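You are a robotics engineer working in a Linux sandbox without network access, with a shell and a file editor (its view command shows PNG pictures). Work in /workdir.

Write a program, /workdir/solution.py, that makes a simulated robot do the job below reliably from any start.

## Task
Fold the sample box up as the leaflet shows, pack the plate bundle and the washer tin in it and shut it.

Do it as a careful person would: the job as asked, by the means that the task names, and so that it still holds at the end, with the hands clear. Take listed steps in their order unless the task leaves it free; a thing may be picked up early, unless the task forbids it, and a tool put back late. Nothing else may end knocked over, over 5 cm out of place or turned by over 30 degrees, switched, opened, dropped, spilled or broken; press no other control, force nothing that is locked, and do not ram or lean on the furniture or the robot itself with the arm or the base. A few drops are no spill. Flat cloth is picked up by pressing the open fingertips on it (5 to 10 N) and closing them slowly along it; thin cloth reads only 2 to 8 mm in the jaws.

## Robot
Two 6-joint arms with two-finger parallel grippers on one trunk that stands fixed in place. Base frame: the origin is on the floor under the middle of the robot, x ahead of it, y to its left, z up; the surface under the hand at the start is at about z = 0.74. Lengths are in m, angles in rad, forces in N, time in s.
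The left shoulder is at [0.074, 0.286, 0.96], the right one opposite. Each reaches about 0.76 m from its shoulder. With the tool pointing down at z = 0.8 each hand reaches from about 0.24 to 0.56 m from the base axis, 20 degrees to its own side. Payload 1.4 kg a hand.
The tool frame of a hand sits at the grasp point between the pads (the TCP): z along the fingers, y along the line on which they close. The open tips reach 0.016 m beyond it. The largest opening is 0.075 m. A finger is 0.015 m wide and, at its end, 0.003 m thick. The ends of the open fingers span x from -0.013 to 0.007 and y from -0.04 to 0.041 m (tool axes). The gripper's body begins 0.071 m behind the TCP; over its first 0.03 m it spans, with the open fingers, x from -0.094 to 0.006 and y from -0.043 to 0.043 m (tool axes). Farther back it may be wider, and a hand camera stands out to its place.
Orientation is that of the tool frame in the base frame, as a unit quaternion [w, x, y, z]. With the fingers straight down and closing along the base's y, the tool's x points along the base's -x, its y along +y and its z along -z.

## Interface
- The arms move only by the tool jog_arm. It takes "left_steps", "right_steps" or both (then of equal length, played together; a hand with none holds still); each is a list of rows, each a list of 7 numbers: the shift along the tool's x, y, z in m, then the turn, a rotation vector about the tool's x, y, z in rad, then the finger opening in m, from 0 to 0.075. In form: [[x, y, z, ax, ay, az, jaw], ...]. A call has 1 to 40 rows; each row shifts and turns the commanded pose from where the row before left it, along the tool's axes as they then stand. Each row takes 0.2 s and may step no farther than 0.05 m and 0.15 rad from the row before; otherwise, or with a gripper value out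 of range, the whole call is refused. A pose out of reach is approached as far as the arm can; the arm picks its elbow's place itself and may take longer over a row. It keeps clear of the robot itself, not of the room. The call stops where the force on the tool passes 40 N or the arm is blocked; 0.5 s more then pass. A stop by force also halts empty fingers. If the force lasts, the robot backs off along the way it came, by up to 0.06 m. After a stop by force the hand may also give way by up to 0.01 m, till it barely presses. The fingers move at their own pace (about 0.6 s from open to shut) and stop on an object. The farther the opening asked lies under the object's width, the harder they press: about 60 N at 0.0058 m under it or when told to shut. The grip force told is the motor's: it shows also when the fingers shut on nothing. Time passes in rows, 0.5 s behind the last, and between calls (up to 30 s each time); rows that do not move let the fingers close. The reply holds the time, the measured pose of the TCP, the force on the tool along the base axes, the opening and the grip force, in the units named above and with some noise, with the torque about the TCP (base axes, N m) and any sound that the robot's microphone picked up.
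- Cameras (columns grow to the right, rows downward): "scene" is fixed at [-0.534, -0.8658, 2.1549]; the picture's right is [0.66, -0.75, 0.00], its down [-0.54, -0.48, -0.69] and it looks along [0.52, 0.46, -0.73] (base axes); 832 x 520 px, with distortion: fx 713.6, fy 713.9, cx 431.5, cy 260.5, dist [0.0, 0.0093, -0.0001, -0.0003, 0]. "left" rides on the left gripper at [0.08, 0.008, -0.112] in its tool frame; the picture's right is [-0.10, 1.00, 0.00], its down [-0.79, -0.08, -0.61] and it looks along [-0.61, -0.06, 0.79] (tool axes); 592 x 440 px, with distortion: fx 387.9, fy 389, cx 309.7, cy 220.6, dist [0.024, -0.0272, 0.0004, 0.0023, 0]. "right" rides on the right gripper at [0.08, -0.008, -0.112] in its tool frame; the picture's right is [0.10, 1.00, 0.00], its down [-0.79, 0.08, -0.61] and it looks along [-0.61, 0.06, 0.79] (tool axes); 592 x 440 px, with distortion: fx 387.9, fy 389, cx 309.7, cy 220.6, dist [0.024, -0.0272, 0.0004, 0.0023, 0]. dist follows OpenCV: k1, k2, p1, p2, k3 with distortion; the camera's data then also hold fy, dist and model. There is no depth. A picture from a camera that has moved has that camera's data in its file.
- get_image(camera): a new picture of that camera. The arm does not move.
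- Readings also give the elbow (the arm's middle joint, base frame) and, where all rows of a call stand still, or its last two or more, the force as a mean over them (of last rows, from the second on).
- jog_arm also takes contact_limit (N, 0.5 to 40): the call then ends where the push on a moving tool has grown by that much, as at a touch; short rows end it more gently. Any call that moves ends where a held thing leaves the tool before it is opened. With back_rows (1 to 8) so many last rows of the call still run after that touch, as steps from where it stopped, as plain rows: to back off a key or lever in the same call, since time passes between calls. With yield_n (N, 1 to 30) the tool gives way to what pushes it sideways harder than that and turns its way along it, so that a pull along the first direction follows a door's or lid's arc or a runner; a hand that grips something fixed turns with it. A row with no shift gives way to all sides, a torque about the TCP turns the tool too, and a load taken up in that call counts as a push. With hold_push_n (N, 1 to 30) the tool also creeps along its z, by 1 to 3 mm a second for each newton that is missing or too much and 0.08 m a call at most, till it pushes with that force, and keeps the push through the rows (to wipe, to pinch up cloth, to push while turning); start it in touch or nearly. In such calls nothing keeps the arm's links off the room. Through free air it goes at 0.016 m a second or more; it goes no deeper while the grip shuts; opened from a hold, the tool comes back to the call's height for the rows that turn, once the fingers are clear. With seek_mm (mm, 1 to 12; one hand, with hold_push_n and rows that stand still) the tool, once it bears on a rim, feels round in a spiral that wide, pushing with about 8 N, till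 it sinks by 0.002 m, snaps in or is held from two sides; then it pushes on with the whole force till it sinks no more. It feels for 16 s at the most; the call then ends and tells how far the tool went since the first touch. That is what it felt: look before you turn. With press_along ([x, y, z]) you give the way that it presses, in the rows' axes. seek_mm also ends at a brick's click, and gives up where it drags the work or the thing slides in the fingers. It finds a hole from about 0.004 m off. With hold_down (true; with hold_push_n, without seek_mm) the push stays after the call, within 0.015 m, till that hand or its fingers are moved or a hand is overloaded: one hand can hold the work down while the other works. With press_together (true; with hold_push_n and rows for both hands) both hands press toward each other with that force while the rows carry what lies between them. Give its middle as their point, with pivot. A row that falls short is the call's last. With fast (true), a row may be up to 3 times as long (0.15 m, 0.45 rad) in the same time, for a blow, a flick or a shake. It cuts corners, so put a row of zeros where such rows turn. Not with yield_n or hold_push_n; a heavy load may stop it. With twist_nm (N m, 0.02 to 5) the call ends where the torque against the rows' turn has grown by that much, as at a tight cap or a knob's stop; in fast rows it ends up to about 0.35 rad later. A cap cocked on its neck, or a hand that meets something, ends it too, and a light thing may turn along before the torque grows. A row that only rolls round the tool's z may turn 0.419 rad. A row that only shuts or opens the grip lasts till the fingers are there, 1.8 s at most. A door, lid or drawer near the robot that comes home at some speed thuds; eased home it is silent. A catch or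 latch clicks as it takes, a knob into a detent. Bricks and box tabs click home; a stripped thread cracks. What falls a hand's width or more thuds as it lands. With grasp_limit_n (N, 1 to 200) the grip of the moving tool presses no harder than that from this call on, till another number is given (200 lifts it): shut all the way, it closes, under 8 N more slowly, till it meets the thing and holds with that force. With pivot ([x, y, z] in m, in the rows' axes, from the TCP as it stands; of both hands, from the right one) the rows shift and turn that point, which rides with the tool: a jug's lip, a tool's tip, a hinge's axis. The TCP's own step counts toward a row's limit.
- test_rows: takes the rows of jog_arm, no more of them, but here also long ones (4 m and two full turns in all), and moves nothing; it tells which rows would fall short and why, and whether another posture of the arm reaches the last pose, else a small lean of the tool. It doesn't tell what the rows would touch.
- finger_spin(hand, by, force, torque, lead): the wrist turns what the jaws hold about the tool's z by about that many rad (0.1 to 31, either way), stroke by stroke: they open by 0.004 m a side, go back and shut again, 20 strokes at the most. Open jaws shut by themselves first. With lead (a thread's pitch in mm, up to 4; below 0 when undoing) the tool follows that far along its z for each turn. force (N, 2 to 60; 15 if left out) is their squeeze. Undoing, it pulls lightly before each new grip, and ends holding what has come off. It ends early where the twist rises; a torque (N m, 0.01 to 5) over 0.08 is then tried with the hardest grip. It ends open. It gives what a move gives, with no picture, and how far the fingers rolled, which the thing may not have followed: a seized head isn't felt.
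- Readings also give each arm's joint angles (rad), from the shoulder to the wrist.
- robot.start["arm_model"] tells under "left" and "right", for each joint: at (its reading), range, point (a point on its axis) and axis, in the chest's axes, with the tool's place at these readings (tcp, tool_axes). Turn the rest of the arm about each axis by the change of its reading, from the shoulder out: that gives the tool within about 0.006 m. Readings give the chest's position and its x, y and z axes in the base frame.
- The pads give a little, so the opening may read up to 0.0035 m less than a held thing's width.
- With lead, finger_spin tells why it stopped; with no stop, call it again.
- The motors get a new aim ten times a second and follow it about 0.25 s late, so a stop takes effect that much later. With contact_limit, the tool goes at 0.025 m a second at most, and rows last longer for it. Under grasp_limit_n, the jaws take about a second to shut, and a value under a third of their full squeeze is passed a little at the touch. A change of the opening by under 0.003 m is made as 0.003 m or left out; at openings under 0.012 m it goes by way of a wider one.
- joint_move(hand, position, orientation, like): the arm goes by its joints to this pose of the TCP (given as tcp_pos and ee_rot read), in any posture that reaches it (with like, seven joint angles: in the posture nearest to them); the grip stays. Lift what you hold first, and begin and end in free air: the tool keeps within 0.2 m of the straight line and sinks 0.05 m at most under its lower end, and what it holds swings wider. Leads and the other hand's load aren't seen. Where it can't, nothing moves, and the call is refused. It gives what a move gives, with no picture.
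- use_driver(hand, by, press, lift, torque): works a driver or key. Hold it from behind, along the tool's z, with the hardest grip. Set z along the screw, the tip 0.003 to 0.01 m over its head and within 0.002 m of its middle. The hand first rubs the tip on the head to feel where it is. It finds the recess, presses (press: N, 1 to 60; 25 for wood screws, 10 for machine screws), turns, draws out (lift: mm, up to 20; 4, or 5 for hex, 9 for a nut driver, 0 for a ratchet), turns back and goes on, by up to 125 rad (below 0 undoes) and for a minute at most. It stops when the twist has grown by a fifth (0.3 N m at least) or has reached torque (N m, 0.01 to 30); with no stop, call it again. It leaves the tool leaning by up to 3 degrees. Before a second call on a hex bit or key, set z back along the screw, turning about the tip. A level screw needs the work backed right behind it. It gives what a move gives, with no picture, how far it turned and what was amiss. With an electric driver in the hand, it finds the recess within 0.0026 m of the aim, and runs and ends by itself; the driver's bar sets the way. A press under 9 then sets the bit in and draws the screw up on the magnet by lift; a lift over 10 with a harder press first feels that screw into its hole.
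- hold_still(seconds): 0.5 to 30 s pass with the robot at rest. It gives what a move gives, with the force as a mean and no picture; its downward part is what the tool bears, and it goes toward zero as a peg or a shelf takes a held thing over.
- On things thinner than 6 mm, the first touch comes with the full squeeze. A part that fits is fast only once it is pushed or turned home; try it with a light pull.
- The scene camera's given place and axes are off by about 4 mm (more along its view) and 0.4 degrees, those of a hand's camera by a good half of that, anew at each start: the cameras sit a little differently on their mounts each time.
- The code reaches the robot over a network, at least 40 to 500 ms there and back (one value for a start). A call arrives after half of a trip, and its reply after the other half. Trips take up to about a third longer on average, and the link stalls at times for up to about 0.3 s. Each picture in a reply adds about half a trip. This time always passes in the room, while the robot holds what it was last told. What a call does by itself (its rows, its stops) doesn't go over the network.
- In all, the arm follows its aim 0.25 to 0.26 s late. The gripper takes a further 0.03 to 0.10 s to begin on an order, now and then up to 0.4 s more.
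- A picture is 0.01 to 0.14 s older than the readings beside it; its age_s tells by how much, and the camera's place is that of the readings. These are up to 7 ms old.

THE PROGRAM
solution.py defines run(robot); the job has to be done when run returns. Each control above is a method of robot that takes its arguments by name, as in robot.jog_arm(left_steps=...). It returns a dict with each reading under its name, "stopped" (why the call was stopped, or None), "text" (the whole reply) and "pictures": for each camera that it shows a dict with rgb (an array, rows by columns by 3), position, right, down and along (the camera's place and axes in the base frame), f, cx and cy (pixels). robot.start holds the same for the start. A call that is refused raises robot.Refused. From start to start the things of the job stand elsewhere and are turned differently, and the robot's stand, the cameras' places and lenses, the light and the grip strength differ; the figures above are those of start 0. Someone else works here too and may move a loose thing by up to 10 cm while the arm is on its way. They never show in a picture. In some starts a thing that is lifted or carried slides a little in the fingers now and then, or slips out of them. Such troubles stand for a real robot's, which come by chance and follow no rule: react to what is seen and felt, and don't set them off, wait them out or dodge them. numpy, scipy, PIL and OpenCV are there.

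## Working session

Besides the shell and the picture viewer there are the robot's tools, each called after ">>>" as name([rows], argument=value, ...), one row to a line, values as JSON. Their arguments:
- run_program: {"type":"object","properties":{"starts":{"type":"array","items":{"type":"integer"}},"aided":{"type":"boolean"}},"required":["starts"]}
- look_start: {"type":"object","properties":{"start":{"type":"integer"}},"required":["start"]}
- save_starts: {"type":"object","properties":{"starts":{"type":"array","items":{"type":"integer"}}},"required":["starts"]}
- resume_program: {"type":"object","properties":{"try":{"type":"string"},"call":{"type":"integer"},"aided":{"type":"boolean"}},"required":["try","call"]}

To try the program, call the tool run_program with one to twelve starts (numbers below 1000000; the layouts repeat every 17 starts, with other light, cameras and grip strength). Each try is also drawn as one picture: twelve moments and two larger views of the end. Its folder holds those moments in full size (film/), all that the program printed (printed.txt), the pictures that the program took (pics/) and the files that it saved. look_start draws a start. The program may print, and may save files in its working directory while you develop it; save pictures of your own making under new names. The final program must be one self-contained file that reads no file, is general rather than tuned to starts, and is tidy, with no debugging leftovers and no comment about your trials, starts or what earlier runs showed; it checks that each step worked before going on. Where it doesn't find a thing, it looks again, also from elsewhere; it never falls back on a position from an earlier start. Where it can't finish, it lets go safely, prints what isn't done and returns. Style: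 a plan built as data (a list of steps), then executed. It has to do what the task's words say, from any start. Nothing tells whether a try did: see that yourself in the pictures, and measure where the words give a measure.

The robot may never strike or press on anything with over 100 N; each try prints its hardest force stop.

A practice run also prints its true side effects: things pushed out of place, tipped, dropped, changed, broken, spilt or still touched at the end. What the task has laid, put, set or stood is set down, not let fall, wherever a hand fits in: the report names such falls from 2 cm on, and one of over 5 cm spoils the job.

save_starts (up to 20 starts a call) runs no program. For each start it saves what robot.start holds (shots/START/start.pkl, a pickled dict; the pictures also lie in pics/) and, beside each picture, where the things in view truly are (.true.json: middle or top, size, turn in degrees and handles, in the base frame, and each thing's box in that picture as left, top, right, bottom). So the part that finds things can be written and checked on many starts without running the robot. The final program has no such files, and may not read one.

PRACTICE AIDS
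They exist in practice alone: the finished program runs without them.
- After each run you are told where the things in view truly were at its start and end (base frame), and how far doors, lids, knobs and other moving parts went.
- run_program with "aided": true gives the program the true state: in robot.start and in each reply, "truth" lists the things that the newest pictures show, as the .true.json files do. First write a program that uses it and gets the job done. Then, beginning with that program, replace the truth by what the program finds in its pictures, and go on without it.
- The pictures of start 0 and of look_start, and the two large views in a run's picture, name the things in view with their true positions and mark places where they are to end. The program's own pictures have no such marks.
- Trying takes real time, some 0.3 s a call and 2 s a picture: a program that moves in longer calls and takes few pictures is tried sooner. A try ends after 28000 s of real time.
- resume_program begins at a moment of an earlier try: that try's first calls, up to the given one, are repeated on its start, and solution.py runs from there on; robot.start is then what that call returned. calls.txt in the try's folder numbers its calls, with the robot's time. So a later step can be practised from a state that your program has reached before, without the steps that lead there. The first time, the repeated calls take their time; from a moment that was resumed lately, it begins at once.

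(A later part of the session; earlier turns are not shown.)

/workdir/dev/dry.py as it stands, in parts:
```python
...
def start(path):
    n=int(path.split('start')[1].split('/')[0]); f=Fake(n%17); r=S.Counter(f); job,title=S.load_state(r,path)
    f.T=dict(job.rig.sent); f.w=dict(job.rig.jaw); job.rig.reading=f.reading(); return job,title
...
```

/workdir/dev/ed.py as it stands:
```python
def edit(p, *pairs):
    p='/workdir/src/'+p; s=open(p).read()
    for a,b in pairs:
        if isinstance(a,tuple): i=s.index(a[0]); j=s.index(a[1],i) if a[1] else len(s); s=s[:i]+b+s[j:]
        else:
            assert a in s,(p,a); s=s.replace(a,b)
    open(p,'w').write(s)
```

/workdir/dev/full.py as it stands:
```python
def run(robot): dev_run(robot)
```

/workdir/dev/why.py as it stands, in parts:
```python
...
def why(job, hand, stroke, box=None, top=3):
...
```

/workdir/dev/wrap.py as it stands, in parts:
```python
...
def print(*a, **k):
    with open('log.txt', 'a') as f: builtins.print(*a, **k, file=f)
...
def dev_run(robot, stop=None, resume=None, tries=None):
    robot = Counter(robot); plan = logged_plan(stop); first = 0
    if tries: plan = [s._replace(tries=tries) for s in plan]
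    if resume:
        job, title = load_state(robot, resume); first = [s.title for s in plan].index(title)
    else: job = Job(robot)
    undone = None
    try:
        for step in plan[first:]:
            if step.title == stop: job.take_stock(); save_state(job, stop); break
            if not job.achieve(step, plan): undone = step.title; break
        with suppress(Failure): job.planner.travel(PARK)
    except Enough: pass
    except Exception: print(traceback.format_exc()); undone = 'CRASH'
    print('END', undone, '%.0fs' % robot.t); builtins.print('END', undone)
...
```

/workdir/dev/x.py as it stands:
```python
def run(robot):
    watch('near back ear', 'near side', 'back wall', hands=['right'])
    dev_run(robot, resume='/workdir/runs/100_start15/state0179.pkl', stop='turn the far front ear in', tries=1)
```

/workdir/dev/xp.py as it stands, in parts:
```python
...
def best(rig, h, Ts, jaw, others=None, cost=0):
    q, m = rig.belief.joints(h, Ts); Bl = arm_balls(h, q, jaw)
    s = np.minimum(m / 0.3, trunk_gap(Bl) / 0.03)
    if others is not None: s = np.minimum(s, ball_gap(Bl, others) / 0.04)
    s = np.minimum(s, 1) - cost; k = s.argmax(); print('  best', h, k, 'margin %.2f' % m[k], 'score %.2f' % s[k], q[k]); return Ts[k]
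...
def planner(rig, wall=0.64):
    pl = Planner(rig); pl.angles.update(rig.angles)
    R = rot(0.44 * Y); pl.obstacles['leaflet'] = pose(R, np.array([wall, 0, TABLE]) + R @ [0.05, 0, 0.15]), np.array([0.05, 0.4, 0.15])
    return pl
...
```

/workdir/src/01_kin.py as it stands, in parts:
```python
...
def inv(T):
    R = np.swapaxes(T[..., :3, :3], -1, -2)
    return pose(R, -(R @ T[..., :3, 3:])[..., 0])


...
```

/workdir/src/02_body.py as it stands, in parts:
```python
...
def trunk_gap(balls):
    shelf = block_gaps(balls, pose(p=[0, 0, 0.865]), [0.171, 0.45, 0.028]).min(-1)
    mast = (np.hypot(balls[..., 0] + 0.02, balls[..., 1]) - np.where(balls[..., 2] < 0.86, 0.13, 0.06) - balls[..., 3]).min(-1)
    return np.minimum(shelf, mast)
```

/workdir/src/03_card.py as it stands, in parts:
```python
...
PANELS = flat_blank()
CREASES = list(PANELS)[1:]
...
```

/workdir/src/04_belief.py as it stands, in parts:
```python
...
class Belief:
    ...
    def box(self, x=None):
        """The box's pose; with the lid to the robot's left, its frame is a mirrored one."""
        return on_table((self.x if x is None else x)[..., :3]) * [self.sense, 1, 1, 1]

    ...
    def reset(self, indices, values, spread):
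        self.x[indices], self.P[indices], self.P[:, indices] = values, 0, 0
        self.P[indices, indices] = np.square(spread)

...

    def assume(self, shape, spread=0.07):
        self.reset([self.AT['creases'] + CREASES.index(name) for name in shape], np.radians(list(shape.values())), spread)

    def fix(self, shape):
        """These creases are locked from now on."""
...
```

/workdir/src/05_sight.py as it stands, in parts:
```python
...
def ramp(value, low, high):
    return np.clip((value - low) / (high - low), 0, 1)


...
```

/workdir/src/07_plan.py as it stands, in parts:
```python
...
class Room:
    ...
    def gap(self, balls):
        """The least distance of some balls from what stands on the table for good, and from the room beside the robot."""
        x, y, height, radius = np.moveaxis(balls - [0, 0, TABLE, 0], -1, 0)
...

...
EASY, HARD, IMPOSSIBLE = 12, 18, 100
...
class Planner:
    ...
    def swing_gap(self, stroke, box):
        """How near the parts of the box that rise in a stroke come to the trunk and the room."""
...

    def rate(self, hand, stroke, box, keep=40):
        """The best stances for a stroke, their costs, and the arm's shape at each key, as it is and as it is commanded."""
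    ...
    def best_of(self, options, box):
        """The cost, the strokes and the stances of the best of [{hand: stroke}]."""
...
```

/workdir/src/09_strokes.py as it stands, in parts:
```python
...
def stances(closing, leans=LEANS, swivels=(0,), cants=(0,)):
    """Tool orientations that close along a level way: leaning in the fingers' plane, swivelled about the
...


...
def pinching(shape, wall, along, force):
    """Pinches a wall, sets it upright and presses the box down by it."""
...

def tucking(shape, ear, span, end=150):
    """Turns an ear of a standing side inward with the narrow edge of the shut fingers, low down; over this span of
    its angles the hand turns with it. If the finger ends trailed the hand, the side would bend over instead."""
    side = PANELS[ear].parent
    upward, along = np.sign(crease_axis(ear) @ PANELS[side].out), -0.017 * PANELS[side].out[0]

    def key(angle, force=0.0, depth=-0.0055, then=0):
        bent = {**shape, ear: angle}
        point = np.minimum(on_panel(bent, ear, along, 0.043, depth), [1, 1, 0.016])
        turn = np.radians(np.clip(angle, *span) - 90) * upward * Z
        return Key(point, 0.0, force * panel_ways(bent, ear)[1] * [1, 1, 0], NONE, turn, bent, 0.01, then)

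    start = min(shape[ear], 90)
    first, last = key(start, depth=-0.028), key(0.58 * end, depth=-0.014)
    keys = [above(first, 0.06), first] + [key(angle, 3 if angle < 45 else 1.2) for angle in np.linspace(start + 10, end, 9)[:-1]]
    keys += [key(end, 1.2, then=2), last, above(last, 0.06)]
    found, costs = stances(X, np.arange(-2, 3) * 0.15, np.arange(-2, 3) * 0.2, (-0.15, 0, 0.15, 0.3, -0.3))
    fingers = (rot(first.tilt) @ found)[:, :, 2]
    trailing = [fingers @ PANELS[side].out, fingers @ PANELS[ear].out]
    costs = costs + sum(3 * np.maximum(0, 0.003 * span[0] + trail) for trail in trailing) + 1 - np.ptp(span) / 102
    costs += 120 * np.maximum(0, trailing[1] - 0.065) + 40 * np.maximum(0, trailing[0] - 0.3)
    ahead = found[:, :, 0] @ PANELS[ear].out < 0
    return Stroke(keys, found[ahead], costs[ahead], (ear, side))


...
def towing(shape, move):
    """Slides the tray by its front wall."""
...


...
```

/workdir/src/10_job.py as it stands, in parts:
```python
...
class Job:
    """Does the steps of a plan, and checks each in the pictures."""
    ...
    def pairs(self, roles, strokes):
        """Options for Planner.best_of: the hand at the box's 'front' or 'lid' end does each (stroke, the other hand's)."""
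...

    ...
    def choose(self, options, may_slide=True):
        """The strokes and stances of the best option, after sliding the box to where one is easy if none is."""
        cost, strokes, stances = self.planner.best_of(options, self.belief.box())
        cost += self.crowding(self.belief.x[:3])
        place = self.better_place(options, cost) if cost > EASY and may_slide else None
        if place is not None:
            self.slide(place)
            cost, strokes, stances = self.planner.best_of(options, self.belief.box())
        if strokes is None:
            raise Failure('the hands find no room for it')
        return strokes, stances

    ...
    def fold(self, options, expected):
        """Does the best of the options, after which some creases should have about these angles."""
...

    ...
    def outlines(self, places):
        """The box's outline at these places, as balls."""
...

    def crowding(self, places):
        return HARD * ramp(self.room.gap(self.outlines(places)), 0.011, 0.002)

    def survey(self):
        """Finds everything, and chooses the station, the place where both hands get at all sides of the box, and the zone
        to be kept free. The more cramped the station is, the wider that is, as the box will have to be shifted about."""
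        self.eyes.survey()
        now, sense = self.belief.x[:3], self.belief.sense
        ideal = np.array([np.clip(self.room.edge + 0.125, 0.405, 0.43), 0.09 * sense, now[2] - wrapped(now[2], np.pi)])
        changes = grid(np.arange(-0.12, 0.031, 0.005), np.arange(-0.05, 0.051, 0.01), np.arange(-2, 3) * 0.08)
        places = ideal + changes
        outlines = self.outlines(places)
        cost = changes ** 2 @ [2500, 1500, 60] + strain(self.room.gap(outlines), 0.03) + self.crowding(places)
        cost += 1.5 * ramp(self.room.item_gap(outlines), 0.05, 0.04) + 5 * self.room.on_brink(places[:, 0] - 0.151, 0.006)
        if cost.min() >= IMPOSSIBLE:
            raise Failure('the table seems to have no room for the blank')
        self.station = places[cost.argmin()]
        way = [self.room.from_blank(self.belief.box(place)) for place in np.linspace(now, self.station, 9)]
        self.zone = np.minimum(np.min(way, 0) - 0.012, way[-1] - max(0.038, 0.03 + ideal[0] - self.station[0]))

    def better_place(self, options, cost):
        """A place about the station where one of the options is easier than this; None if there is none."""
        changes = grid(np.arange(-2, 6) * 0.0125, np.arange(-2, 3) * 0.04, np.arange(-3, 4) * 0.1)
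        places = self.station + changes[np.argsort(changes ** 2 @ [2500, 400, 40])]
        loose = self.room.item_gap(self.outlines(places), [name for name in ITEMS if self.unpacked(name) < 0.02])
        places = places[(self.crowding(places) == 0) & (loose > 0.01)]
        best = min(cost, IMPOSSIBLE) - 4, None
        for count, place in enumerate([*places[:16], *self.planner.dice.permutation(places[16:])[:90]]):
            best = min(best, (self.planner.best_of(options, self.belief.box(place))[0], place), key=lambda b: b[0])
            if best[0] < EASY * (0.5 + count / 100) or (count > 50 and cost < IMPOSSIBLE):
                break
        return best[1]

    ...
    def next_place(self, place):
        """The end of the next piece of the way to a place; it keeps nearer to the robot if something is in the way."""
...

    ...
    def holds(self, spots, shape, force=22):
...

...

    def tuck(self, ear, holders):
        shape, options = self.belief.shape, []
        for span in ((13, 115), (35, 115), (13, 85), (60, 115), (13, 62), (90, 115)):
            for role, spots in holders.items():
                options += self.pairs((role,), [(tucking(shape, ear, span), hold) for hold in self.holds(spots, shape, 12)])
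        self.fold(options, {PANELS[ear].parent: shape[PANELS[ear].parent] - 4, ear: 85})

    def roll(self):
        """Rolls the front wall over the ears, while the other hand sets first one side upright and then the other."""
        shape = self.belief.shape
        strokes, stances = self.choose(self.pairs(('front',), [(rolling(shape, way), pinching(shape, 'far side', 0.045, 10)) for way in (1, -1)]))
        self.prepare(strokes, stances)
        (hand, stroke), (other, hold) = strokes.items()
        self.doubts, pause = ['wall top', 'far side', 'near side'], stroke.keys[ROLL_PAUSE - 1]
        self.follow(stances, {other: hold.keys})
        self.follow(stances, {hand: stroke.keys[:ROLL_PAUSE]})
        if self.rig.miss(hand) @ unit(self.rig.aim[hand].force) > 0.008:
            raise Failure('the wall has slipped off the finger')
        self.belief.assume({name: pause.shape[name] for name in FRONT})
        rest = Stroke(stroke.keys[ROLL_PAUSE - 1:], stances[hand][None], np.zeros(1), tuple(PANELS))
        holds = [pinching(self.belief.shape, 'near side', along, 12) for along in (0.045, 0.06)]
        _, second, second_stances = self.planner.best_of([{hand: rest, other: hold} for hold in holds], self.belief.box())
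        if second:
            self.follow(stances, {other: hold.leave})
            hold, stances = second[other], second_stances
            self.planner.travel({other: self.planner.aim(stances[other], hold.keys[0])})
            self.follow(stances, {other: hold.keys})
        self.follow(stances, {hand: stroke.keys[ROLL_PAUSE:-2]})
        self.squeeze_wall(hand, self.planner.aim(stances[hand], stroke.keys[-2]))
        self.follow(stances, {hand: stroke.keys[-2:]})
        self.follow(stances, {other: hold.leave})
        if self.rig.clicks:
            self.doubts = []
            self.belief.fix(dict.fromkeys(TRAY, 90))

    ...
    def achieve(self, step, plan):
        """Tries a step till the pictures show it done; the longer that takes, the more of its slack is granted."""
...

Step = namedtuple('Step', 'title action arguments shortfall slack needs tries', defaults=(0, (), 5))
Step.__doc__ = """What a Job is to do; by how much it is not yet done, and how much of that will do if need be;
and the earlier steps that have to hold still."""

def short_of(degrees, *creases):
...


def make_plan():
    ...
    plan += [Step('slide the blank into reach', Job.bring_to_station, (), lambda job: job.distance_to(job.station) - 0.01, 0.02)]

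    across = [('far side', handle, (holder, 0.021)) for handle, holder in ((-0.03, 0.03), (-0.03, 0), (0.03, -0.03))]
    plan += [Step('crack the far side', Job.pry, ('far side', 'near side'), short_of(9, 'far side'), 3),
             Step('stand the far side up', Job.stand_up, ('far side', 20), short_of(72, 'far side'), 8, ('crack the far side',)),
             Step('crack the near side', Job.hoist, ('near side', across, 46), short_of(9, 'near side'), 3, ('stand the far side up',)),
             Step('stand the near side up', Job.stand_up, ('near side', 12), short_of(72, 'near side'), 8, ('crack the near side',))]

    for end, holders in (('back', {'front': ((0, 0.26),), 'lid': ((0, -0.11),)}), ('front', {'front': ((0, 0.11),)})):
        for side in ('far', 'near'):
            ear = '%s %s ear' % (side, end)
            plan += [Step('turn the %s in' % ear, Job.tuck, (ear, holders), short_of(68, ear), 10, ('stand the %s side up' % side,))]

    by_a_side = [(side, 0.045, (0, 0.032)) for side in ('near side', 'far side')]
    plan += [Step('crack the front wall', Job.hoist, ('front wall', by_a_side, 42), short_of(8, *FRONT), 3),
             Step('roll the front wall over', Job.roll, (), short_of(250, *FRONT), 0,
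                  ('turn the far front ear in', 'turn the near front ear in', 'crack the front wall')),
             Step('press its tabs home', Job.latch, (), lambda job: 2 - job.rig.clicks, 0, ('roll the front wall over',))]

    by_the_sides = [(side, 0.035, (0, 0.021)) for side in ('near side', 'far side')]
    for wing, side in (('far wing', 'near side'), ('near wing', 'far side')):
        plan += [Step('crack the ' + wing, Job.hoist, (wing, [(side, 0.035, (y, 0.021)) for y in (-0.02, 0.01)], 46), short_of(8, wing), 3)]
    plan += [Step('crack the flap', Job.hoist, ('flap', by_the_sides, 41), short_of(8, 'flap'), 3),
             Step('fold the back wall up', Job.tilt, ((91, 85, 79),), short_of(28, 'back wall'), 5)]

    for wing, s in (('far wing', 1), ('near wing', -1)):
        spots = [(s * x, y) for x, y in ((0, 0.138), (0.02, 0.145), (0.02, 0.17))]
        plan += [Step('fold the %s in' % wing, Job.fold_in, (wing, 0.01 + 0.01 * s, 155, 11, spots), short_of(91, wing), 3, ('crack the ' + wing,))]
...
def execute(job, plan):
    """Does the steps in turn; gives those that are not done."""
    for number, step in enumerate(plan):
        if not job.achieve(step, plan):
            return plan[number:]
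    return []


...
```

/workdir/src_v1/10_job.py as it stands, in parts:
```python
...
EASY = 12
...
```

```bash
cd /workdir/dev; cat > /tmp/e.py <<'E'
from ed import edit
edit('09_strokes.py', ("120 * np.maximum(0, trailing[1] - 0.065) + 40 * np.maximum(0, trailing[0] - 0.3)", "80 * np.maximum(0, trailing[0] - 0.27 + 0.0044 * span[0]) + 120 * np.maximum(0, trailing[1] - 0.065)"))
edit('10_job.py', ("if cost > EASY and may_slide else None", "if may_slide and cost > EASY / (1 + self.attempt) else None"),
 ("best = min(cost, IMPOSSIBLE) - 4, None", "best = min(0.7 * cost, IMPOSSIBLE), None"), ("if best[0] < EASY * (0.5 + count / 100) or", "if (best[1] is not None and best[0] < EASY * (0.5 + count / 100)) or"))
E
PYTHONPATH=. python3 /tmp/e.py; ./mk.sh dev/wrap.py dev/full.py; cat why2.py;  W=190 ./lg.sh 100_start32 | grep -v '^ fit' | sed -n '/fold the back wall/,/far wing in attempt 1/p' | grep -v ' aim ' | cut -c1-150 | head -30
```

```text
2397 solution.py
from why import *
job,title=start(sys.argv[1]); st=[s for s in S.make_plan() if s.title==(os.environ.get('T') or title)][0]; print(st.title)
if os.environ.get('AT'): job.belief.x[:3]=np.array(eval(os.environ['AT']))/[1000,1000,57.3]
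O=options_for(job,st)
for o in O[int(os.environ.get('F',0)):][:int(sys.argv[2]) if len(sys.argv)>2 else 2]:
    print('option %.1f'%job.planner.choose(o,job.belief.box())[0],end=' ')
    for h,s in o.items(): why(job,h,s,top=int(os.environ.get('TOP',1)))
=== #382 1149s fold the back wall up attempt 0
 plan cost 1.1 option 5 of 36 {'r': ([0.0, 0.21, -0.98], [0.0, -0.98, -0.21])} at [357.7 -81.6] 4.0s
 #391 1198s cpu194 base [360.7 -84.1 3.3] err [3.9 0.2 0.4]
 bw 37(35) flap 9(8) nw 16(16) nbe 87(88) fw 14(14) fbe 86(85~)
=== #391 1198s fold the far wing in attempt 0
 plan cost 0.5 option 0 of 3 {'l': ([0.06, -0.64, -0.76], [-0.08, 0.76, -0.64]), 'r': ([-0.0, -0.0, -1.0], [0.72, 0.7, -0.0])} at [330 -120] 2.4s
fold the far wing in: the hands find no room for it
 #396 1208s cpu198 base [361.1 -82.8 3.3] err [4.3 1.5 0.4]
 bw 37(35) lid -2(-1) flap 9(8) nw 16(16) nbe 87(88) fw 13(14~) fbe 85(86)
=== #396 1208s fold the far wing in attempt 1
```

```bash
cd /workdir/dev; cat lg.sh; sed -n '/fold the far wing in attempt 0/,/attempt 1/p' ../runs/100_start32/log.txt | grep 'plan cost' | cut -c1-60; cat why.py | head -30
```

```text
#!/bin/bash
# compact log: joins peek lines to their move
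awk '/^ *~#/{sub(/^ *~#[0-9]+ */,""); printf " | %s", $0; next} {printf "\n%s", $0}' /workdir/runs/$1/log.txt | grep -v 'plan cost 100' | sed -e 's/  */ /g' -e 's/\[ /[/g' -e 's/\. / /g' -e 's/\.\]/]/g' -e 's/ tilt 0//' | cut -c1-${W:-190}
    plan cost 100.0 option None of 3  at [360.7 -84.1] 1.2s
    plan cost 0.5 option 0 of 3 {'l': ([0.06, -0.64, -0.76],
    plan cost 100.0 option None of 2  at [360.7 -84.1] 0.1s
from dry import *
def why(job, hand, stroke, box=None, top=3):
    pl=job.planner; b=job.belief; box=b.box() if box is None else box
    q,margin=b.joints(hand,np.stack([S.key_pose(box,stroke.stances,k) for k in stroke.keys],1))
    extra,share=S.lead(hand,q,np.array([box[:3,:3]@k.force for k in stroke.keys]),S.END); asked=q+extra
    spare=np.minimum(asked-S.LIMITS[:,0],S.LIMITS[:,1]-asked).min(-1); m=np.minimum(margin,spare+0.1)
    room=np.array([pl.room.gap(S.arm_balls(hand,q[:,i],k.jaw)) for i,k in enumerate(stroke.keys)]).T
    trunk=np.array([np.minimum(S.trunk_gap(S.arm_balls(hand,q[:,i],k.jaw))-0.008,S.trunk_gap(S.arm_balls(hand,asked[:,i],k.jaw))-0.006) for i,k in enumerate(stroke.keys)]).T
    work=np.array([pl.work_gap(S.arm_balls(hand,q[:,i],k.jaw),box,k.shape,stroke.touches) for i,k in enumerate(stroke.keys)]).T
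    soft=lambda g,w:3*np.maximum(0,1-g/w)**2+5*(g<0)
    cost=stroke.costs+8*(1-share.min(1))**2+soft(m.min(1)-0.04,0.2)+soft(np.minimum(room,trunk).min(1),0.025)+soft(work.min(1),0.008)
    for s in np.argsort(cost)[:top]:
        i=work[s].argmin(); k=stroke.keys[i]; balls=S.arm_balls(hand,q[s,i],k.jaw)
        near=sorted((round(float(S.block_gaps(balls,T,h).min())*1000),n,int(S.block_gaps(balls,T,h).argmin())) for n,(T,h) in zip(S.PANELS,S.panel_blocks(box,k.shape or b.shape)))[:3]
        print(hand,'cost %.1f'%cost[s],'z',stroke.stances[s][:,2].round(2).tolist(),'x',stroke.stances[s][:,0].round(2).tolist(),'margin %.2f@%d'%(m[s].min(),m[s].argmin()),'share %.2f'%share[s].min(),'room %.0f@%d trunk %.0f@%d work %.0f@%d'%(room[s].min()*1000,room[s].argmin(),trunk[s].min()*1000,trunk[s].argmin(),work[s].min()*1000,i),near if work[s].min()<0.004 else '')
class Got(Exception): pass
def options_for(job,step):
    old=S.Planner.best_of
    def grab(self,options,box): raise Got(options)
    S.Planner.best_of=grab
    try: step.action(job,*step.arguments)
    except Got as g: return g.args[0]
    finally: S.Planner.best_of=old
SHAPES={}
def shape_before(title):
    sh={n:0.0 for n in S.CREASES}
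    for st in S.make_plan():
        if st.title==title: return sh,st
        a=st.arguments; f=st.action.__name__
        sh.update({a[0]:14} if f in('pry','hoist') else {a[0]:82} if f=='stand_up' else {a[0]:0.6*a[2]} if f=='fold_in' else {a[0]:85} if f=='tuck' else {n:90 for n in S.FRONT+('near side','far side','near front ear','far front ear')} if f=='roll' else {'back wall':40} if f=='tilt' else {})
```

```bash
cd /workdir/dev; cat > t5.py <<'E'
from why import *
job,title=start('/workdir/runs/100_start32/state0391.pkl'); b=job.belief
goal=job.next_place(np.array([0.33,-0.12,job.station[2]])); print(goal, job.station, b.x[:3])
move=S.inv(b.box())@b.box(goal); st=S.towing(b.shape,move)
print('swing',job.planner.swing_gap(st,b.box()))
for h in S.SIDE: why(job,h,st,top=1); print(job.planner.rate(h,st,b.box())[1][:2])
for p in (b.x[:3],goal):
    o=job.outlines(p); print(job.room.gap(o),S.trunk_gap(o))
E
python3 t5.py
```

```text
[ 0.3 -0.1  0.2] [ 0.3 -0.1  0.2] [ 0.4 -0.1  0.1]
swing -0.006152582607706538
left cost 25.9 z [-0.48, 0.0, -0.88] x [-0.88, 0.0, 0.48] margin -0.24@9 share 1.00 room 49@7 trunk 6@7 work 2@4 [(-2, 'front wall', 0), (-2, 'inner wall', 32), (-1, 'wall top', 33)]
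[120.8 237.5]
right cost 0.0 z [-0.1, 0.0, -1.0] x [1.0, 0.0, -0.1] margin 0.69@0 share 1.00 room 80@1 trunk 48@7 work 9@4 
[0. 0.]
0.015428390202607266 0.047595331353378734
0.048 -0.0041525826077064825
```

```bash
cd /workdir/dev; cat > /tmp/e.py <<'E'
from ed import edit
edit('10_job.py', ("        return HARD * ramp(self.room.gap(self.outlines(places)), 0.011, 0.002)", "        outlines = self.outlines(places)\n        return HARD * ramp(np.minimum(self.room.gap(outlines), trunk_gap(outlines)), 0.011, 0.002)"))
E
PYTHONPATH=. python3 /tmp/e.py; ./mk.sh dev/wrap.py dev/full.py; ls ../runs/100_start32/state* | grep -n 0391;  ls ../runs/100_start15/state* | grep -n 0157; (P=1 STATE=$(( $(ls ../runs/100_start32/state* | grep -n 0391 | cut -d: -f1) - 1 )) python3 dry.py 100_start32 | head -n -1 > /tmp/a.txt & P=1 STATE=$(( $(ls ../runs/100_start15/state* | grep -n 0157 | cut -d: -f1) - 1 )) python3 dry.py 100_start15 | head -n -1 > /tmp/b.txt; wait); cat /tmp/a.txt /tmp/b.txt
```

```text
2398 solution.py
25:../runs/100_start32/state0391.pkl
9:../runs/100_start15/state0157.pkl
ffwi[100.0/None 2.3/1 0.0/0 2.3/1] [ 330.  -120.     3.4] cpu 6
fnwi[100.0/None 100.0/None ..26.. 0.0/0 2.9/1] [367.5 -40.   -2.3] cpu 26
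ffi[0.0/1] [367.5 -40.   -2.3] cpu 2
ppb[0.0/9 0.0/9] [367.5 -40.   -2.3] cpu 2
pwt[0.0/15 0.0/15] [367.5 -40.   -2.3] cpu 2
sl[0.0/0] [367.5 -40.   -2.3] cpu 1
tfbei[3.0/6] [ 363.6 -193.7   15.7] cpu 3
tnbei[33.2/10 47.6/10 ..23.. 0.0/0 6.9/10] [ 392.5 -190.    16. ] cpu 47
tffei[3.0/0] [ 392.5 -190.    16. ] cpu 2
tnfei[0.3/1] [ 392.5 -190.    16. ] cpu 1
cfw!!![100.0/None 100.0/None ..21.. 0.0/0 6.2/3]crack the front wall: a hand finds no free way [305.  -70.   -1.1] cpu 25
```

```bash
cd /workdir/dev; cat > t6.py <<'E'
from why import *
def tk(shape,ear,span):
    st=S.tucking(shape,ear,span); return st._replace(costs=0.5*(st.stances[:,:2,2]**2).sum(1)*2+1-np.ptp(span)/102)
for run,places in (('100_start15/state0157',([363,-193,15.7],[392,-190,16],[343,-110,5])),('100_start4/state0087',([390,90,180],))):
  job,title=start('/workdir/runs/%s.pkl'%run); b=job.belief; b.assume({'near side':83,'far side':83})
  for p in places:
    b.x[:3]=np.array(p)/[1000,1000,57.3]; print(p)
    for ear in ('far back ear','near back ear','far front ear','near front ear'):
        side=S.PANELS[ear].parent; up={**b.shape,side:90}; res=[]
        for role in ('front','lid'):
            O=[]
            for span in ((13, 115), (35, 115), (13, 85), (60, 115), (13, 62), (90, 115)):
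                O+=job.pairs((role,),[(tk(up,ear,span),S.pinching(b.shape,side,al*S.PANELS[ear].out[1],10)) for al in (-0.06,)])
            c,st,R=job.planner.best_of(O,b.box()); res.append('%s %.1f/%s'%(role,c,st and [o is st for o in O].index(True)))
        print('  ',ear,*res)
E
python3 t6.py
```

```text
[363, -193, 15.7]
   far back ear front 100.0/None lid 4.7/4
   near back ear front 100.0/None lid 100.0/None
   far front ear front 1.5/4 lid 100.0/None
   near front ear front 2.8/3 lid 100.0/None
[392, -190, 16]
   far back ear front 100.0/None lid 100.0/None
   near back ear front 100.0/None lid 100.0/None
   far front ear front 2.4/4 lid 100.0/None
   near front ear front 0.8/1 lid 100.0/None
[343, -110, 5]
   far back ear front 100.0/None lid 4.6/4
   near back ear front 100.0/None lid 100.0/None
   far front ear front 0.9/2 lid 100.0/None
   near front ear front 4.2/5 lid 100.0/NoneTraceback (most recent call last):
  File "/workdir/dev/t6.py", line 5, in <module>
    job,title=start('/workdir/runs/%s.pkl'%run); b=job.belief; b.assume({'near side':83,'far side':83})
              ~~~~~^^^^^^^^^^^^^^^^^^^^^^^^^^^^
  File "/workdir/dev/dry.py", line 28, in start
    n=int(path.split('start')[1].split('/')[0]); f=Fake(n%17); r=S.Counter(f); job,title=S.load_state(r,path)
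                                                                                         ~~~~~~~~~~~~^^^^^^^^
  File "/workdir/solution.py", line 2342, in load_state
    d = pickle.load(open(path, 'rb')); robot.n = d['n']; robot.truth = d['truth']
                    ~~~~^^^^^^^^^^^^
FileNotFoundError: [Errno 2] No such file or directory: '/workdir/runs/100_start4/state0087.pkl'
```

```bash
cd /workdir/dev; cat > /tmp/e.py <<'E'
from ed import edit
edit('09_strokes.py', (("def tucking(shape, ear, span, end=150):", "    side = PANELS[ear].parent"), '''def tucking(shape, ear, span, locked, end=150):
    """Turns an ear of a standing side inward with the narrow edge of the shut fingers, low down; over this span of
    its angles the hand turns with it. If the finger ends trail the hand, a side that is not locked bends over instead."""
'''),
(("    costs = costs + sum(3 * np.maximum(0, 0.003", "    ahead = found"), """    costs = costs + sum(3 * np.maximum(0, 0.003 * span[0] + trail) for trail in trailing) + 1 - np.ptp(span) / 102
    if not locked:
        costs += 80 * np.maximum(0, trailing[0] - 0.27 + 0.0044 * span[0]) + 120 * np.maximum(0, trailing[1] - 0.065)
"""))
edit('04_belief.py', ("""    def assume(self, shape, spread=0.07):
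        self.reset([self.AT['creases'] + CREASES.index(name) for name in shape], np.radians(list(shape.values())), spread)
""", """    def assume(self, shape, spread=0.07):
        free = [name for name in shape if name not in self.fixed]
        self.reset([self.AT['creases'] + CREASES.index(name) for name in free], np.radians([shape[name] for name in free]), spread)
"""))
edit('10_job.py', (("    def tuck(self, ear, holders):", "    def roll(self):"), """    def tuck(self, ear, holders):
        shape, side, options = self.belief.shape, PANELS[ear].parent, []
        for span in ((13, 115), (35, 115), (13, 85), (60, 115), (13, 62), (90, 115)):
            for role, spot in holders.items():
                options += self.pairs((role,), [(tucking(shape, ear, span, side in self.belief.fixed), *self.holds([spot], shape, 12))])
        self.fold(options, {side: shape[side] - 4, ear: 85})

"""),
("""Step = namedtuple('Step', 'title action arguments shortfall slack needs tries', defaults=(0, (), 5))
Step.__doc__ = \"\"\"What a Job is to do; by how much it is not yet done, and how much of that will do if need be;
and the earlier steps that have to hold still.\"\"\"""",
"""Step = namedtuple('Step', 'title action arguments shortfall slack needs tries can_wait', defaults=(0, (), 5, False))
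Step.__doc__ = \"\"\"What a Job is to do; by how much it is not yet done, and how much of that will do if need be;
the earlier steps that have to hold still; and whether a later step can make up for it.\"\"\""""),
(("    for end, holders in (('back'", "    by_a_side ="), """    back_ears, front_ears = ('far back ear', 'near back ear'), ('far front ear', 'near front ear')
    plan += [Step('turn the %s in' % ear, Job.tuck, (ear, {'front': (0, 0.26), 'lid': (0, -0.11)}), short_of(68, ear), 10,
                  ('stand the %s up' % PANELS[ear].parent,), tries=3, can_wait=True) for ear in back_ears]
    plan += [Step('turn the %s in' % ear, Job.tuck, (ear, {'front': (0, 0.11)}), short_of(68, ear), 10,
                  ('stand the %s up' % PANELS[ear].parent,)) for ear in front_ears]

"""),
("""('roll the front wall over',))]
""", """('roll the front wall over',))]
    plan += [Step('see that the %s is in' % ear, Job.tuck, (ear, {'front': (0, 0.26), 'lid': (0, -0.02)}), short_of(58, ear)) for ear in back_ears]
"""),
("        if not job.achieve(step, plan):\n            return", "        if not job.achieve(step, plan) and not step.can_wait:\n            return"))
E
PYTHONPATH=. python3 /tmp/e.py; sed -i 's/if not job.achieve(step, plan): undone/if not job.achieve(step, plan) and not step.can_wait: undone/' wrap.py; cat > x.py <<'E'
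_plan = make_plan
def make_plan(): return [s._replace(tries=0) if s.title == 'turn the near back ear in' else s for s in _plan()]
def run(robot): dev_run(robot, resume='/workdir/runs/100_start15/state0179.pkl')
E
./mk.sh dev/wrap.py dev/x.py
```

```text
2404 solution.py
```

>>> resume_program(try="100_start15", call=179, aided=true)

```text
start 15: the program ran to its end; ended at 2123 s after 493 calls; force stops 2, the hardest at 40 N; side effects: none; picture: runs/102_start15/film.png
truly, at the start (base frame, m): sample box middle [0.326, 0.072, 0.741], turned -3.0 degrees; plate bundle middle [0.261, -0.228, 0.748], turned -57.0 degrees; sample box inside top [0.326, 0.074, 0.743], turned -3.0 degrees; washer tin middle [0.406, -0.211, 0.748], turned -77.0 degrees; sample box back wall middle [0.332, 0.181, 0.741], turned to -0.0 degrees (shut 90.0, open 0.0); sample box left side middle [0.212, 0.079, 0.741], turned to -0.0 degrees (shut 90.0, open 0.0); sample box right side middle [0.44, 0.065, 0.741], turned to -0.0 degrees (shut 90.0, open 0.0); sample box front wall middle [0.32, -0.037, 0.741], turned to -0.0 degrees (shut 90.0, open 0.0); sample box inner wall middle [0.316, -0.098, 0.741], turned to 0.0 degrees (shut 90.0, open 0.0); sample box left back ear middle [0.218, 0.186, 0.741], turned to 0.0 degrees (shut 90.0, open 0.0); sample box wall top middle [0.318, -0.068, 0.741], turned to -0.0 degrees (shut 90.0, open 0.0); sample box right back ear middle [0.446, 0.173, 0.741], turned to 0.0 degrees (shut 90.0, open 0.0); sample box left front ear middle [0.206, -0.029, 0.741], turned to -0.0 degrees (shut 90.0, open 0.0); sample box right front ear middle [0.433, -0.042, 0.741], turned to -0.0 degrees (shut 90.0, open 0.0); sample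 box lid middle [0.338, 0.285, 0.741], turned to 0.0 degrees (shut 90.0, open 0.0); folding leaflet middle [0.588, 0.147, 0.873], turned -96.0 degrees
truly, at the end (base frame, m): folded work shirt middle [0.34, 0.646, 0.769], turned -89.0 degrees; sample box wall top middle [0.342, -0.115, 0.797], turned to 86.6 degrees (shut 90.0, open 0.0); sample box front wall middle [0.341, -0.118, 0.769], turned to 89.5 degrees (shut 90.0, open 0.0); sample box inner wall middle [0.342, -0.111, 0.77], turned to 92.6 degrees (shut 90.0, open 0.0); sample box lid flap middle [0.343, -0.107, 0.767], turned to 85.2 degrees (shut 90.0, open 0.0)
truly, parts that move: sample box back wall turns from 90 (shut) to 0 (open) degrees: -0 at the start, -2.4 to 90.5 on the way, 87.9 at the end; sample box left side turns from 90 (shut) to 0 (open) degrees: -0 at the start, -0 to 91.4 on the way, 89.7 at the end; sample box right side turns from 90 (shut) to 0 (open) degrees: -0 at the start, -0 to 91.4 on the way, 90.4 at the end; sample box front wall turns from 90 (shut) to 0 (open) degrees: -0 at the start, -0.1 to 90.5 on the way, 89.5 at the end; sample box inner wall turns from 90 (shut) to 0 (open) degrees: 0 at the start, 0 to 109.7 on the way, 92.6 at the end; sample box left back ear turns from 90 (shut) to 0 (open) degrees: 0 at the start, -0.9 to 168.7 on the way, 89.5 at the end; sample box wall top turns from 90 (shut) to 0 (open) degrees: -0 at the start, -0 to 96 on the way, 86.6 at the end; sample box right back ear turns from 90 (shut) to 0 (open) degrees: 0 at the start, 0 to 89.6 on the way, 89.5 at the end
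END None
```

```bash
cd /workdir; W=130 dev/lg.sh 102_start15 | grep -E '^===|^[a-z].*: |!!|\*\*|^END|Trace|Error|^ [a-z]+ -?[0-9]|plan cost' | sed -E 's/\{.*\}//' | awk '/plan cost/{p=$0; next} {if(p)print p; p=""; print}' | cut -c1-130 | head -90
```

```text
=== #179 0s turn the far front ear in attempt 0
 plan cost 0.6 option 0 of 6  at [353.
 ns 82(83) fs 78(79) ffe 87(87) fbe 87(87)
=== #190 540s turn the near front ear in attempt 0
 plan cost 1.0 option 5 of 6  at [354
 ns 77(77) nfe 87(87) fs 78(79~) ffe 86(87) fbe 87(87)
=== #201 572s crack the front wall attempt 0
 plan cost 0.0 option 0 of 12  at [35
 ns 77(77) nfe 87(87) fs 78(79~) ffe 86(86) fbe 87(87)
 plan cost 0.0 option 0 of 12  at [35
 ns 77(77) nfe 87(87) fs 79(79) ffe 86(86) fbe 87(86)
 plan cost 0.0 option 0 of 12  at [35
 wt -2(0~) ns 77(77) nfe 87(86) fs 78(79) ffe 86(86) fbe 86(86)
 plan cost 5.5 option 10 of 12  at [35
 fw 7(7) ns 76(76) nfe 85(86) fs 78(79~) ffe 86(86) fbe 87(86)
=== #235 696s crack the front wall attempt 1
 plan cost 0.1 option 0 of 12  at
 fw 8(8) ns 76(76) nfe 86(86) fs 78(79~) ffe 85(86) fbe 87(86)
 plan cost 0.4 option 0 of 12  at [3
 fw 8(8) ns 76(76) nfe 86(86) fs 79(79~) ffe 85(86) fbe 87(86)
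 plan cost 0.3 option 0 of 12  at [37
 fw 8(8) ns 76(76) nfe 86(86) fs 79(79~) ffe 85(86) fbe 87(86)
 plan cost 2.2 option 8 of 12  at [3
 fw 7(8) ns 76(76) nfe 85(86) fs 79(79) ffe 86(86) fbe 87(86)
=== #268 815s roll the front wall over attempt 0
 plan cost 0.0 option 0 of 12  at [36
 fw 7(7) ns 76(76) nfe 86(86) fs 79(79) ffe 85(86) fbe 86(86)
 plan cost 0.0 option 0 of 12  at [33
 fw 9(8) ns 75(76) nfe 86(86) fs 79(79) ffe 85(86) fbe 86(86)
 plan cost 10.3 option 0 of 2  at [328
 ** #295 heard: click, click
 fbe 85(86)
=== #302 900s see that the near back ear is in attempt 0
 plan cost 6.1 option 10 of 12  at [
 nbe 94(96) fbe 86(86)
=== #313 929s crack the far wing attempt 0
 plan cost 1.4 option 4 of 16  at [3
 nbe 94(95) fw 10(10) fbe 86(86)
=== #324 967s crack the near wing attempt 0
 plan cost 0.0 option 0 of 2  at [325.5 -110.2] 0.1s
 nbe 94(95) fw 10(10) fbe 86(86)
 plan cost 4.7 option 5 of 16  at [33
 ** #334 left hand out of reach, approached as far as the arm can: row 14 (row 14: the arm would meet the robot's body; short by 
crack the near wing: an arm was stopped: out of reach
 nbe 95(95) fw 10(10) fbe 86(86)
=== #344 1034s crack the near wing attempt 1
 plan cost 5.8 option 7 of 16  at [33
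 ** #348 left hand out of reach, approached as far as the arm can: row 13 (row 13: the arm would meet the robot's body; short by 
crack the near wing: an arm was stopped: out of reach
 nbe 95(95) fw 10(10) fbe 86(86)
=== #358 1059s crack the near wing attempt 2
 plan cost 1.3 option 0 of 2  at [339.4 -110.9] 0.1s
 nbe 94(95) fw 10(10) fbe 86(86)
 plan cost 2.2 option 5 of 20  at
 nw 18(17) nbe 95(95) fw 10(10~) fbe 86(86)
=== #376 1155s crack the flap attempt 0
 plan cost 1.2 option 0 of 8  at [3
 flap 8(8) nw 18(17) nbe 94(94) fw 10(10) fbe 86(86)
=== #387 1194s crack the flap attempt 1
 plan cost 1.8 option 2 of 12  at [
 flap 8(8) nw 18(17) nbe 94(94) fw 11(10) fbe 86(86)
=== #398 1231s fold the back wall up attempt 0
 plan cost 1.7 option 4 of 36  at [328.5 -113.2] 4.3s
 bw 37(36) lid -3(-0) flap 9(8) nw 18(17) nbe 93(94) fw 10(10) fbe 87(87)
=== #408 1278s fold the far wing in attempt 0
 plan cost 0.1 option 0 of 2  at [330 -115.3] 0.1s
 bw 38(36) lid -3(-1) flap 9(8) nw 18(17) nbe 93(94) fw 11(10~) fbe 87(87)
 plan cost 2.1 option 1 of 3  at 
 bw 33(32) flap 9(8) nw 18(18) nbe 95(94) fw 102(103) fbe 87(87)
=== #433 1375s fold the near wing in attempt 0
 plan cost 0.0 option 0 of 2  at [332.1 -112 ] 0.2s
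 bw 32(32) flap 9(8) nw 19(18) nbe 95(94) fw 103(103) fbe 87(86)
 plan cost 0.0 option 0 of 2  at [337.3 -112.4] 0.2s
 bw 32(32) flap 10(8) nw 19(18) nbe 94(94) fw 103(103) fbe 86(86)
 plan cost 0.0 option 0 of 2  at [338.7 -111.9] 0.2s
 bw 32(32) flap 9(8) nw 18(18) nbe 94(94) fw 103(103) fbe 86(86)
 plan cost 0.0 option 0 of 2  at [341 -112.2] 0.2s
 bw 32(32) flap 9(8) nw 18(18) nbe 94(94) fw 103(103) fbe 85(86)
 plan cost 0.0 option 0 of 2  at [341.4 -112.2] 0.2s
 bw 32(32) flap 9(8) nw 18(18) nbe 94(94) fw 103(103) fbe 85(86)
 plan cost 0.0 option 0 of 2  at [341.4 -110 ] 0.3s
 bw 32(32) flap 9(8) nw 18(18) nbe 94(94) fw 102(103) fbe 85(86)
fold the near wing in: the hands find no room for it
 bw 32(32) flap 9(8) nw 18(18) nbe 94(94) fw 103(103) fbe 87(86)
=== #474 1507s fold the near wing in attempt 1
 plan cost 0.0 option 0 of 2  at [342.1 -111.1] 0.2s
 bw 32(32) flap 9(8~) nw 18(18) nbe 95(94) fw 103(103) fbe 87(86)
 plan cost 0.0 option 0 of 2  at [337.3 -136.4] 0.3s
 bw 32(32) flap 9(9) nw 18(18) nbe 95(94) fw 103(103) fbe 87(86)
 plan cost 0.0 option 0 of 2  at [332.6 -174.8] 0.3s
```

```bash
cd /workdir; W=150 dev/lg.sh 102_start15 | sed -n '/fold the near wing in attempt 0/,$p' | grep -E '^===|^[a-z].*: |!!|\*\*|^END|Trace|Error| err |plan cost' | sed -E 's/\{.*\}//; s/cpu[0-9]+ //' | awk '/plan cost/{p=$0; next} {if(p)printf "%s ;",p; p=""; print}' | cut -c1-150 | head -60;  W=150 dev/lg.sh 102_start15 | sed -n '/fold the near wing in attempt 0/,$p' | grep -v fit | sed -n '1,22p' | cut -c1-150
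```

```text
=== #433 1375s fold the near wing in attempt 0
 plan cost 0.0 option 0 of 2  at [332.1 -112 ] 0.2s ; #439 1416s back wall [337.3 -112.4 1.3] err [2.7 -1.4 0.2] tilt 32
 plan cost 0.0 option 0 of 2  at [337.3 -112.4] 0.2s ; #445 1434s back wall [338.7 -111.9 0.9] err [2.7 -1.1 0.1] tilt 32
 plan cost 0.0 option 0 of 2  at [338.7 -111.9] 0.2s ; #451 1451s back wall [341 -112.2 0.5] err [2.4 -1.3 0.1] tilt 31
 plan cost 0.0 option 0 of 2  at [341 -112.2] 0.2s ; #457 1468s back wall [341.4 -112.2 0.3] err [2.6 -1.6 0 ] tilt 31
 plan cost 0.0 option 0 of 2  at [341.4 -112.2] 0.2s ; #463 1485s back wall [341.4 -110 -0.1] err [1.4 -1.5 -0.1] tilt 31
 plan cost 0.0 option 0 of 2  at [341.4 -110 ] 0.3s ; #469 1501s back wall [341.6 -110.7 -0.1] err [1.6 -1.1 -0.1] tilt 31
fold the near wing in: the hands find no room for it
 #474 1507s back wall [342.1 -111.1 -0.1] err [2.2 -1.6 -0.1] tilt 31
=== #474 1507s fold the near wing in attempt 1
 plan cost 0.0 option 0 of 2  at [342.1 -111.1] 0.2s ; #480 1543s back wall [337.3 -136.4 -2 ] err [0.2 -2.8 -0.2] tilt 32
 plan cost 0.0 option 0 of 2  at [337.3 -136.4] 0.3s ; #486 1561s back wall [332.6 -174.8 -5.2] err [-0.6 -3 -0.3] tilt 32
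 plan cost 0.0 option 0 of 2  at [332.6 -174.8] 0.3s ; #492 1578s back wall [330.3 -186.3 -5.8] err [-1 -2.7 -0.4] tilt 31
 plan cost 0.0 option 0 of 2  at [330.3 -186.3] 0.3s ; #498 1595s back wall [328 -190.1 -6.5] err [-1.2 -3 -0.6] tilt 31
 plan cost 0.0 option 0 of 2  at [328 -190.1] 0.3s ; #504 1612s back wall [326.6 -191.2 -6.5] err [-1.8 -3.1 -0.6] tilt 31
 plan cost 0.0 option 0 of 2  at [326.6 -191.2] 0.3s ; #510 1629s back wall [327.2 -192 -6.5] err [-0.7 -2.8 -0.5] tilt 32
fold the near wing in: the hands find no room for it
 #515 1635s back wall [327.5 -192.2 -6.6] err [-0.4 -3 -0.5] tilt 32
=== #515 1635s fold the near wing in attempt 2
 plan cost 0.0 option 0 of 2  at [327.5 -192.2] 0.3s ; #521 1678s back wall [336.6 -132.2 -6.9] err [0.1 -1.6 -0.3] tilt 30
 plan cost 0.0 option 0 of 2  at [336.6 -132.2] 0.3s ; #527 1695s back wall [339.1 -103.3 -7.8] err [-0.4 -1.9 -0.4] tilt 30
 plan cost 0.0 option 0 of 2  at [339.1 -103.3] 0.3s ; #533 1714s back wall [349.3 -50.7 -7.9] err [-0.4 -2.8 -0.5] tilt 29
 plan cost 0.0 option 0 of 2  at [349.3 -50.7] 0.2s ; #539 1731s back wall [352.4 -35.7 -7.8] err [-0.2 -1.8 -0.5] tilt 29
 plan cost 4.0 option 0 of 3  at [352.4 -35.7] 3. ; !! #545 stopped in row 8 (left hand): the force on the tool passed its limit at 40 N (the readings
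fold the near wing in: an arm was stopped: stopped in row 8 (left hand): the force on the tool passed its limit at 40 N (the readings are from after t
 #566 1794s back wall [352.1 -36.9 -7.9] err [-0.5 -2.9 -0.6] tilt 29
=== #566 1794s fold the near wing in attempt 2
 plan cost 2.4 option 0 of 3  at [352.1 -36.9] 2. ; !! #572 stopped in row 8 (left hand): the force on the tool passed its limit at 40 N (the readings
fold the near wing in: an arm was stopped: stopped in row 8 (left hand): the force on the tool passed its limit at 40 N (the readings are from after t
 #593 1866s back wall [352.2 -36.8 -7.8] err [-0.3 -2.9 -0.5] tilt 29
=== #593 1866s fold the near wing in attempt 2
 plan cost 3.1 option 1 of 3  at [352.2 -36.8] 3. ; #607 1931s back wall [351.7 -36.6 -7.9] err [-0.7 -2.5 -0.6] tilt 29
=== #607 1931s fold the flap in attempt 0
 plan cost 0.0 option 1 of 2  at [351.7 -36.6] 2.0s ; #621 1979s back wall [352.6 -36.9 -7.9] err [0.4 -2.7 -0.5] tilt 29
=== #621 1979s set the tray down attempt 0
 plan cost 0.0 option 0 of 12  at [352.6 -36.9] 0.1s ; #628 2002s base [351.6 -38.2 -7.6] err [1.1 -1 -0.3]
=== #628 2002s pack the plate bundle attempt 0
 plan cost 0.0 option 9 of 16  at [351.6 -38.2] 0.6s ; #645 2044s base [351.5 -38.9 -7.6] err [1 -1.7 -0.3]
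=== #645 2044s pack the washer tin attempt 0
 plan cost 0.0 option 15 of 30  at [351.5 -38.9] 1.0s ; #662 2087s base [351.7 -39.3 -7.6] err [1.2 -2.1 -0.3]
=== #662 2087s shut the lid attempt 0
 plan cost 0.0 option 0 of 1  at [351.7 -39.3] 0.8s ; #671 2116s base [352.4 -40.1 -6.8] err [1.7 -2.9 -0.3]
 bw 86(88) lid 97(95) flap 87(85) nw 92(102!!) nbe 92(90) fw 92(102!!) fbe 86(90)
END None 2123s
=== #433 1375s fold the near wing in attempt 0
 plan cost 7.5 option 1 of 3 {'l': ([0.05, -0.48, -0.88], [0.09, -0.87, 0.48]), 'r': ([-0.2, 0.0, -0.98], [0.98, -0.01, -0.2])} at [317.5 -110 ] 2.1s
 plan cost 0.0 option 0 of 2 {'l': ([0.0, -0.0, -1.0], [0.0, 1.0, -0.0])} at [332.1 -112 ] 0.2s
 #436 l aim [-23.4 199.7 73 ] miss [-0.2 -1.9 1.2] F [-0.4 0.5 -1.4] w50.1
 #439 1416s cpu216 back wall [337.3 -112.4 1.3] err [2.7 -1.4 0.2] tilt 32
 bw 32(32) flap 9(8) nw 19(18) nbe 95(94) fw 103(103) fbe 87(86)
 plan cost 0.0 option 0 of 2 {'l': ([0.0, -0.0, -1.0], [-0.26, 0.97, -0.0])} at [337.3 -112.4] 0.2s
 #442 l aim [-11.6 201 73 ] miss [-1 -1.5 1.3] F [0.3 0.3 -0.3] w50.1
 #445 1434s cpu217 back wall [338.7 -111.9 0.9] err [2.7 -1.1 0.1] tilt 32
 bw 32(32) flap 10(8) nw 19(18) nbe 94(94) fw 103(103) fbe 86(86)
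 plan cost 0.0 option 0 of 2 {'l': ([0.0, -0.0, -1.0], [-0.26, 0.97, -0.0])} at [338.7 -111.9] 0.2s
 #448 l aim [-9 200.6 73 ] miss [-1.1 -1.7 1 ] F [-0.9 -0.8 -1.2] w50.1
 #451 1451s cpu219 back wall [341 -112.2 0.5] err [2.4 -1.3 0.1] tilt 31
 bw 32(32) flap 9(8) nw 18(18) nbe 94(94) fw 103(103) fbe 86(86)
 plan cost 0.0 option 0 of 2 {'l': ([0.0, -0.0, -1.0], [-0.26, 0.97, -0.0])} at [341 -112.2] 0.2s
 #454 l aim [-5 201.8 73 ] miss [-0.7 -1.3 1.8] F [-0.4 0.3 0.6] w50.1
 #457 1468s cpu220 back wall [341.4 -112.2 0.3] err [2.6 -1.6 0 ] tilt 31
 bw 32(32) flap 9(8) nw 18(18) nbe 94(94) fw 103(103) fbe 85(86)
 plan cost 0.0 option 0 of 2 {'l': ([0.0, -0.0, -1.0], [-0.26, 0.97, -0.0])} at [341.4 -112.2] 0.2s
 #460 l aim [-3.3 202.7 73 ] miss [-1.6 -0.4 1.2] F [-0.7 -1.2 0 ] w50.1
 #463 1485s cpu222 back wall [341.4 -110 -0.1] err [1.4 -1.5 -0.1] tilt 31
 bw 32(32) flap 9(8) nw 18(18) nbe 94(94) fw 103(103) fbe 85(86)
```

```bash
cd /workdir; W=230 dev/lg.sh 102_start15 | sed -n '/#566 1794s fold/,/#607 1931s fold/p' | grep -v fit | cut -c1-230 | head -32; grep -A3 -E '^(366|367) ' runs/102_start15/calls.txt | head -5
```

```text
=== #566 1794s fold the near wing in attempt 2
 plan cost 2.4 option 0 of 3 {'l': ([-0.06, -0.64, -0.76], [0.08, 0.76, -0.64]), 'r': ([-0.19, 0.05, -0.98], [0.94, -0.26, -0.2])} at [352.1 -36.9] 2.7s
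 #569 r aim [-0 138 3.4] miss [-0.6 0.8 1.9] F [0.4 -0.8 21.9] w35.2
 !! #572 stopped in row 8 (left hand): the force on the tool passed its limit at 40 N (the readings are from 
fold the near wing in: an arm was stopped: stopped in row 8 (left hand): the force on the tool passed its limit at 40 N (the readings are from after the stop); the commanded pose is now the measured one
 #577 l aim [122.2 228.1 34.1] miss [-0.4 -0.7 1.5] F [0.2 -0.7 -0.9] w44.7
 #578 l aim [126.7 241.7 60.4] miss [0.4 0.1 1.1] F [-1.3 -0.5 -0.6] w44.7
 #579 l aim [131.2 255.3 86.8] miss [-0.2 0.4 0.9] F [0.1 0.2 0.1] w44.7
 #580 l aim [135.7 269 113.1] miss [0.1 0.4 1.4] F [-0.2 0.1 -0.7] w44.7
 #581 r aim [2.8 136.5 34.2] miss [-1.6 -0.8 -1.2] F [-0.7 0.1 -0.5] w35.2
 #582 r aim [6.6 135.5 63.9] miss [-0.8 -0.8 -1 ] F [-0.4 1.5 0.3] w35.2
 #583 r aim [10.3 134.5 93.7] miss [-0.5 -1.9 -1.6] F [-0.6 0.5 -0.3] w35.2
 #593 1866s cpu337 back wall [352.2 -36.8 -7.8] err [-0.3 -2.9 -0.5] tilt 29
 bw 30(30) flap 11(9) nw 19(18) nbe 92(93) fw 103(103~) fbe 86(86)
=== #593 1866s fold the near wing in attempt 2
 plan cost 3.1 option 1 of 3 {'l': ([-0.06, -0.64, -0.76], [0.08, 0.76, -0.64]), 'r': ([-0.28, 0.08, -0.96], [0.92, -0.26, -0.3])} at [352.2 -36.8] 3.4s
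 #596 r aim [-20 145 3.6] miss [-1.5 1.1 1.9] F [0.1 -1.6 21.4] w35.2
 #599 l aim [136.6 213 1.3] miss [2.4 -0.5 2.5] F [1 2.9 10.6] w44.9
 #600 l aim [56.9 213 15.6] miss [-11.1 3 -5.4] F [1.5 -1.7 7.5] w21.5
 #602 l aim [64.1 213 85.8] miss [-0.1 1.6 -0.3] F [0.8 -0.3 -0.4] w21.5
 #604 r aim [-20 132.7 90.3] miss [-0.6 -1.6 -2.5] F [0.3 1 -0.2] w35.2
 #607 1931s cpu344 back wall [351.7 -36.6 -7.9] err [-0.7 -2.5 -0.6] tilt 29
 bw 30(30) flap 11(9) nw 103(103) nbe 91(93) fw 103(103~) fbe 86(86)
=== #607 1931s fold the flap in attempt 0
366 1122.3 s get_image
367 1122.8 s get_image
368 1126.8 s jog_arm
369 1133.1 s jog_arm
370 1140.8 s hold_still
```

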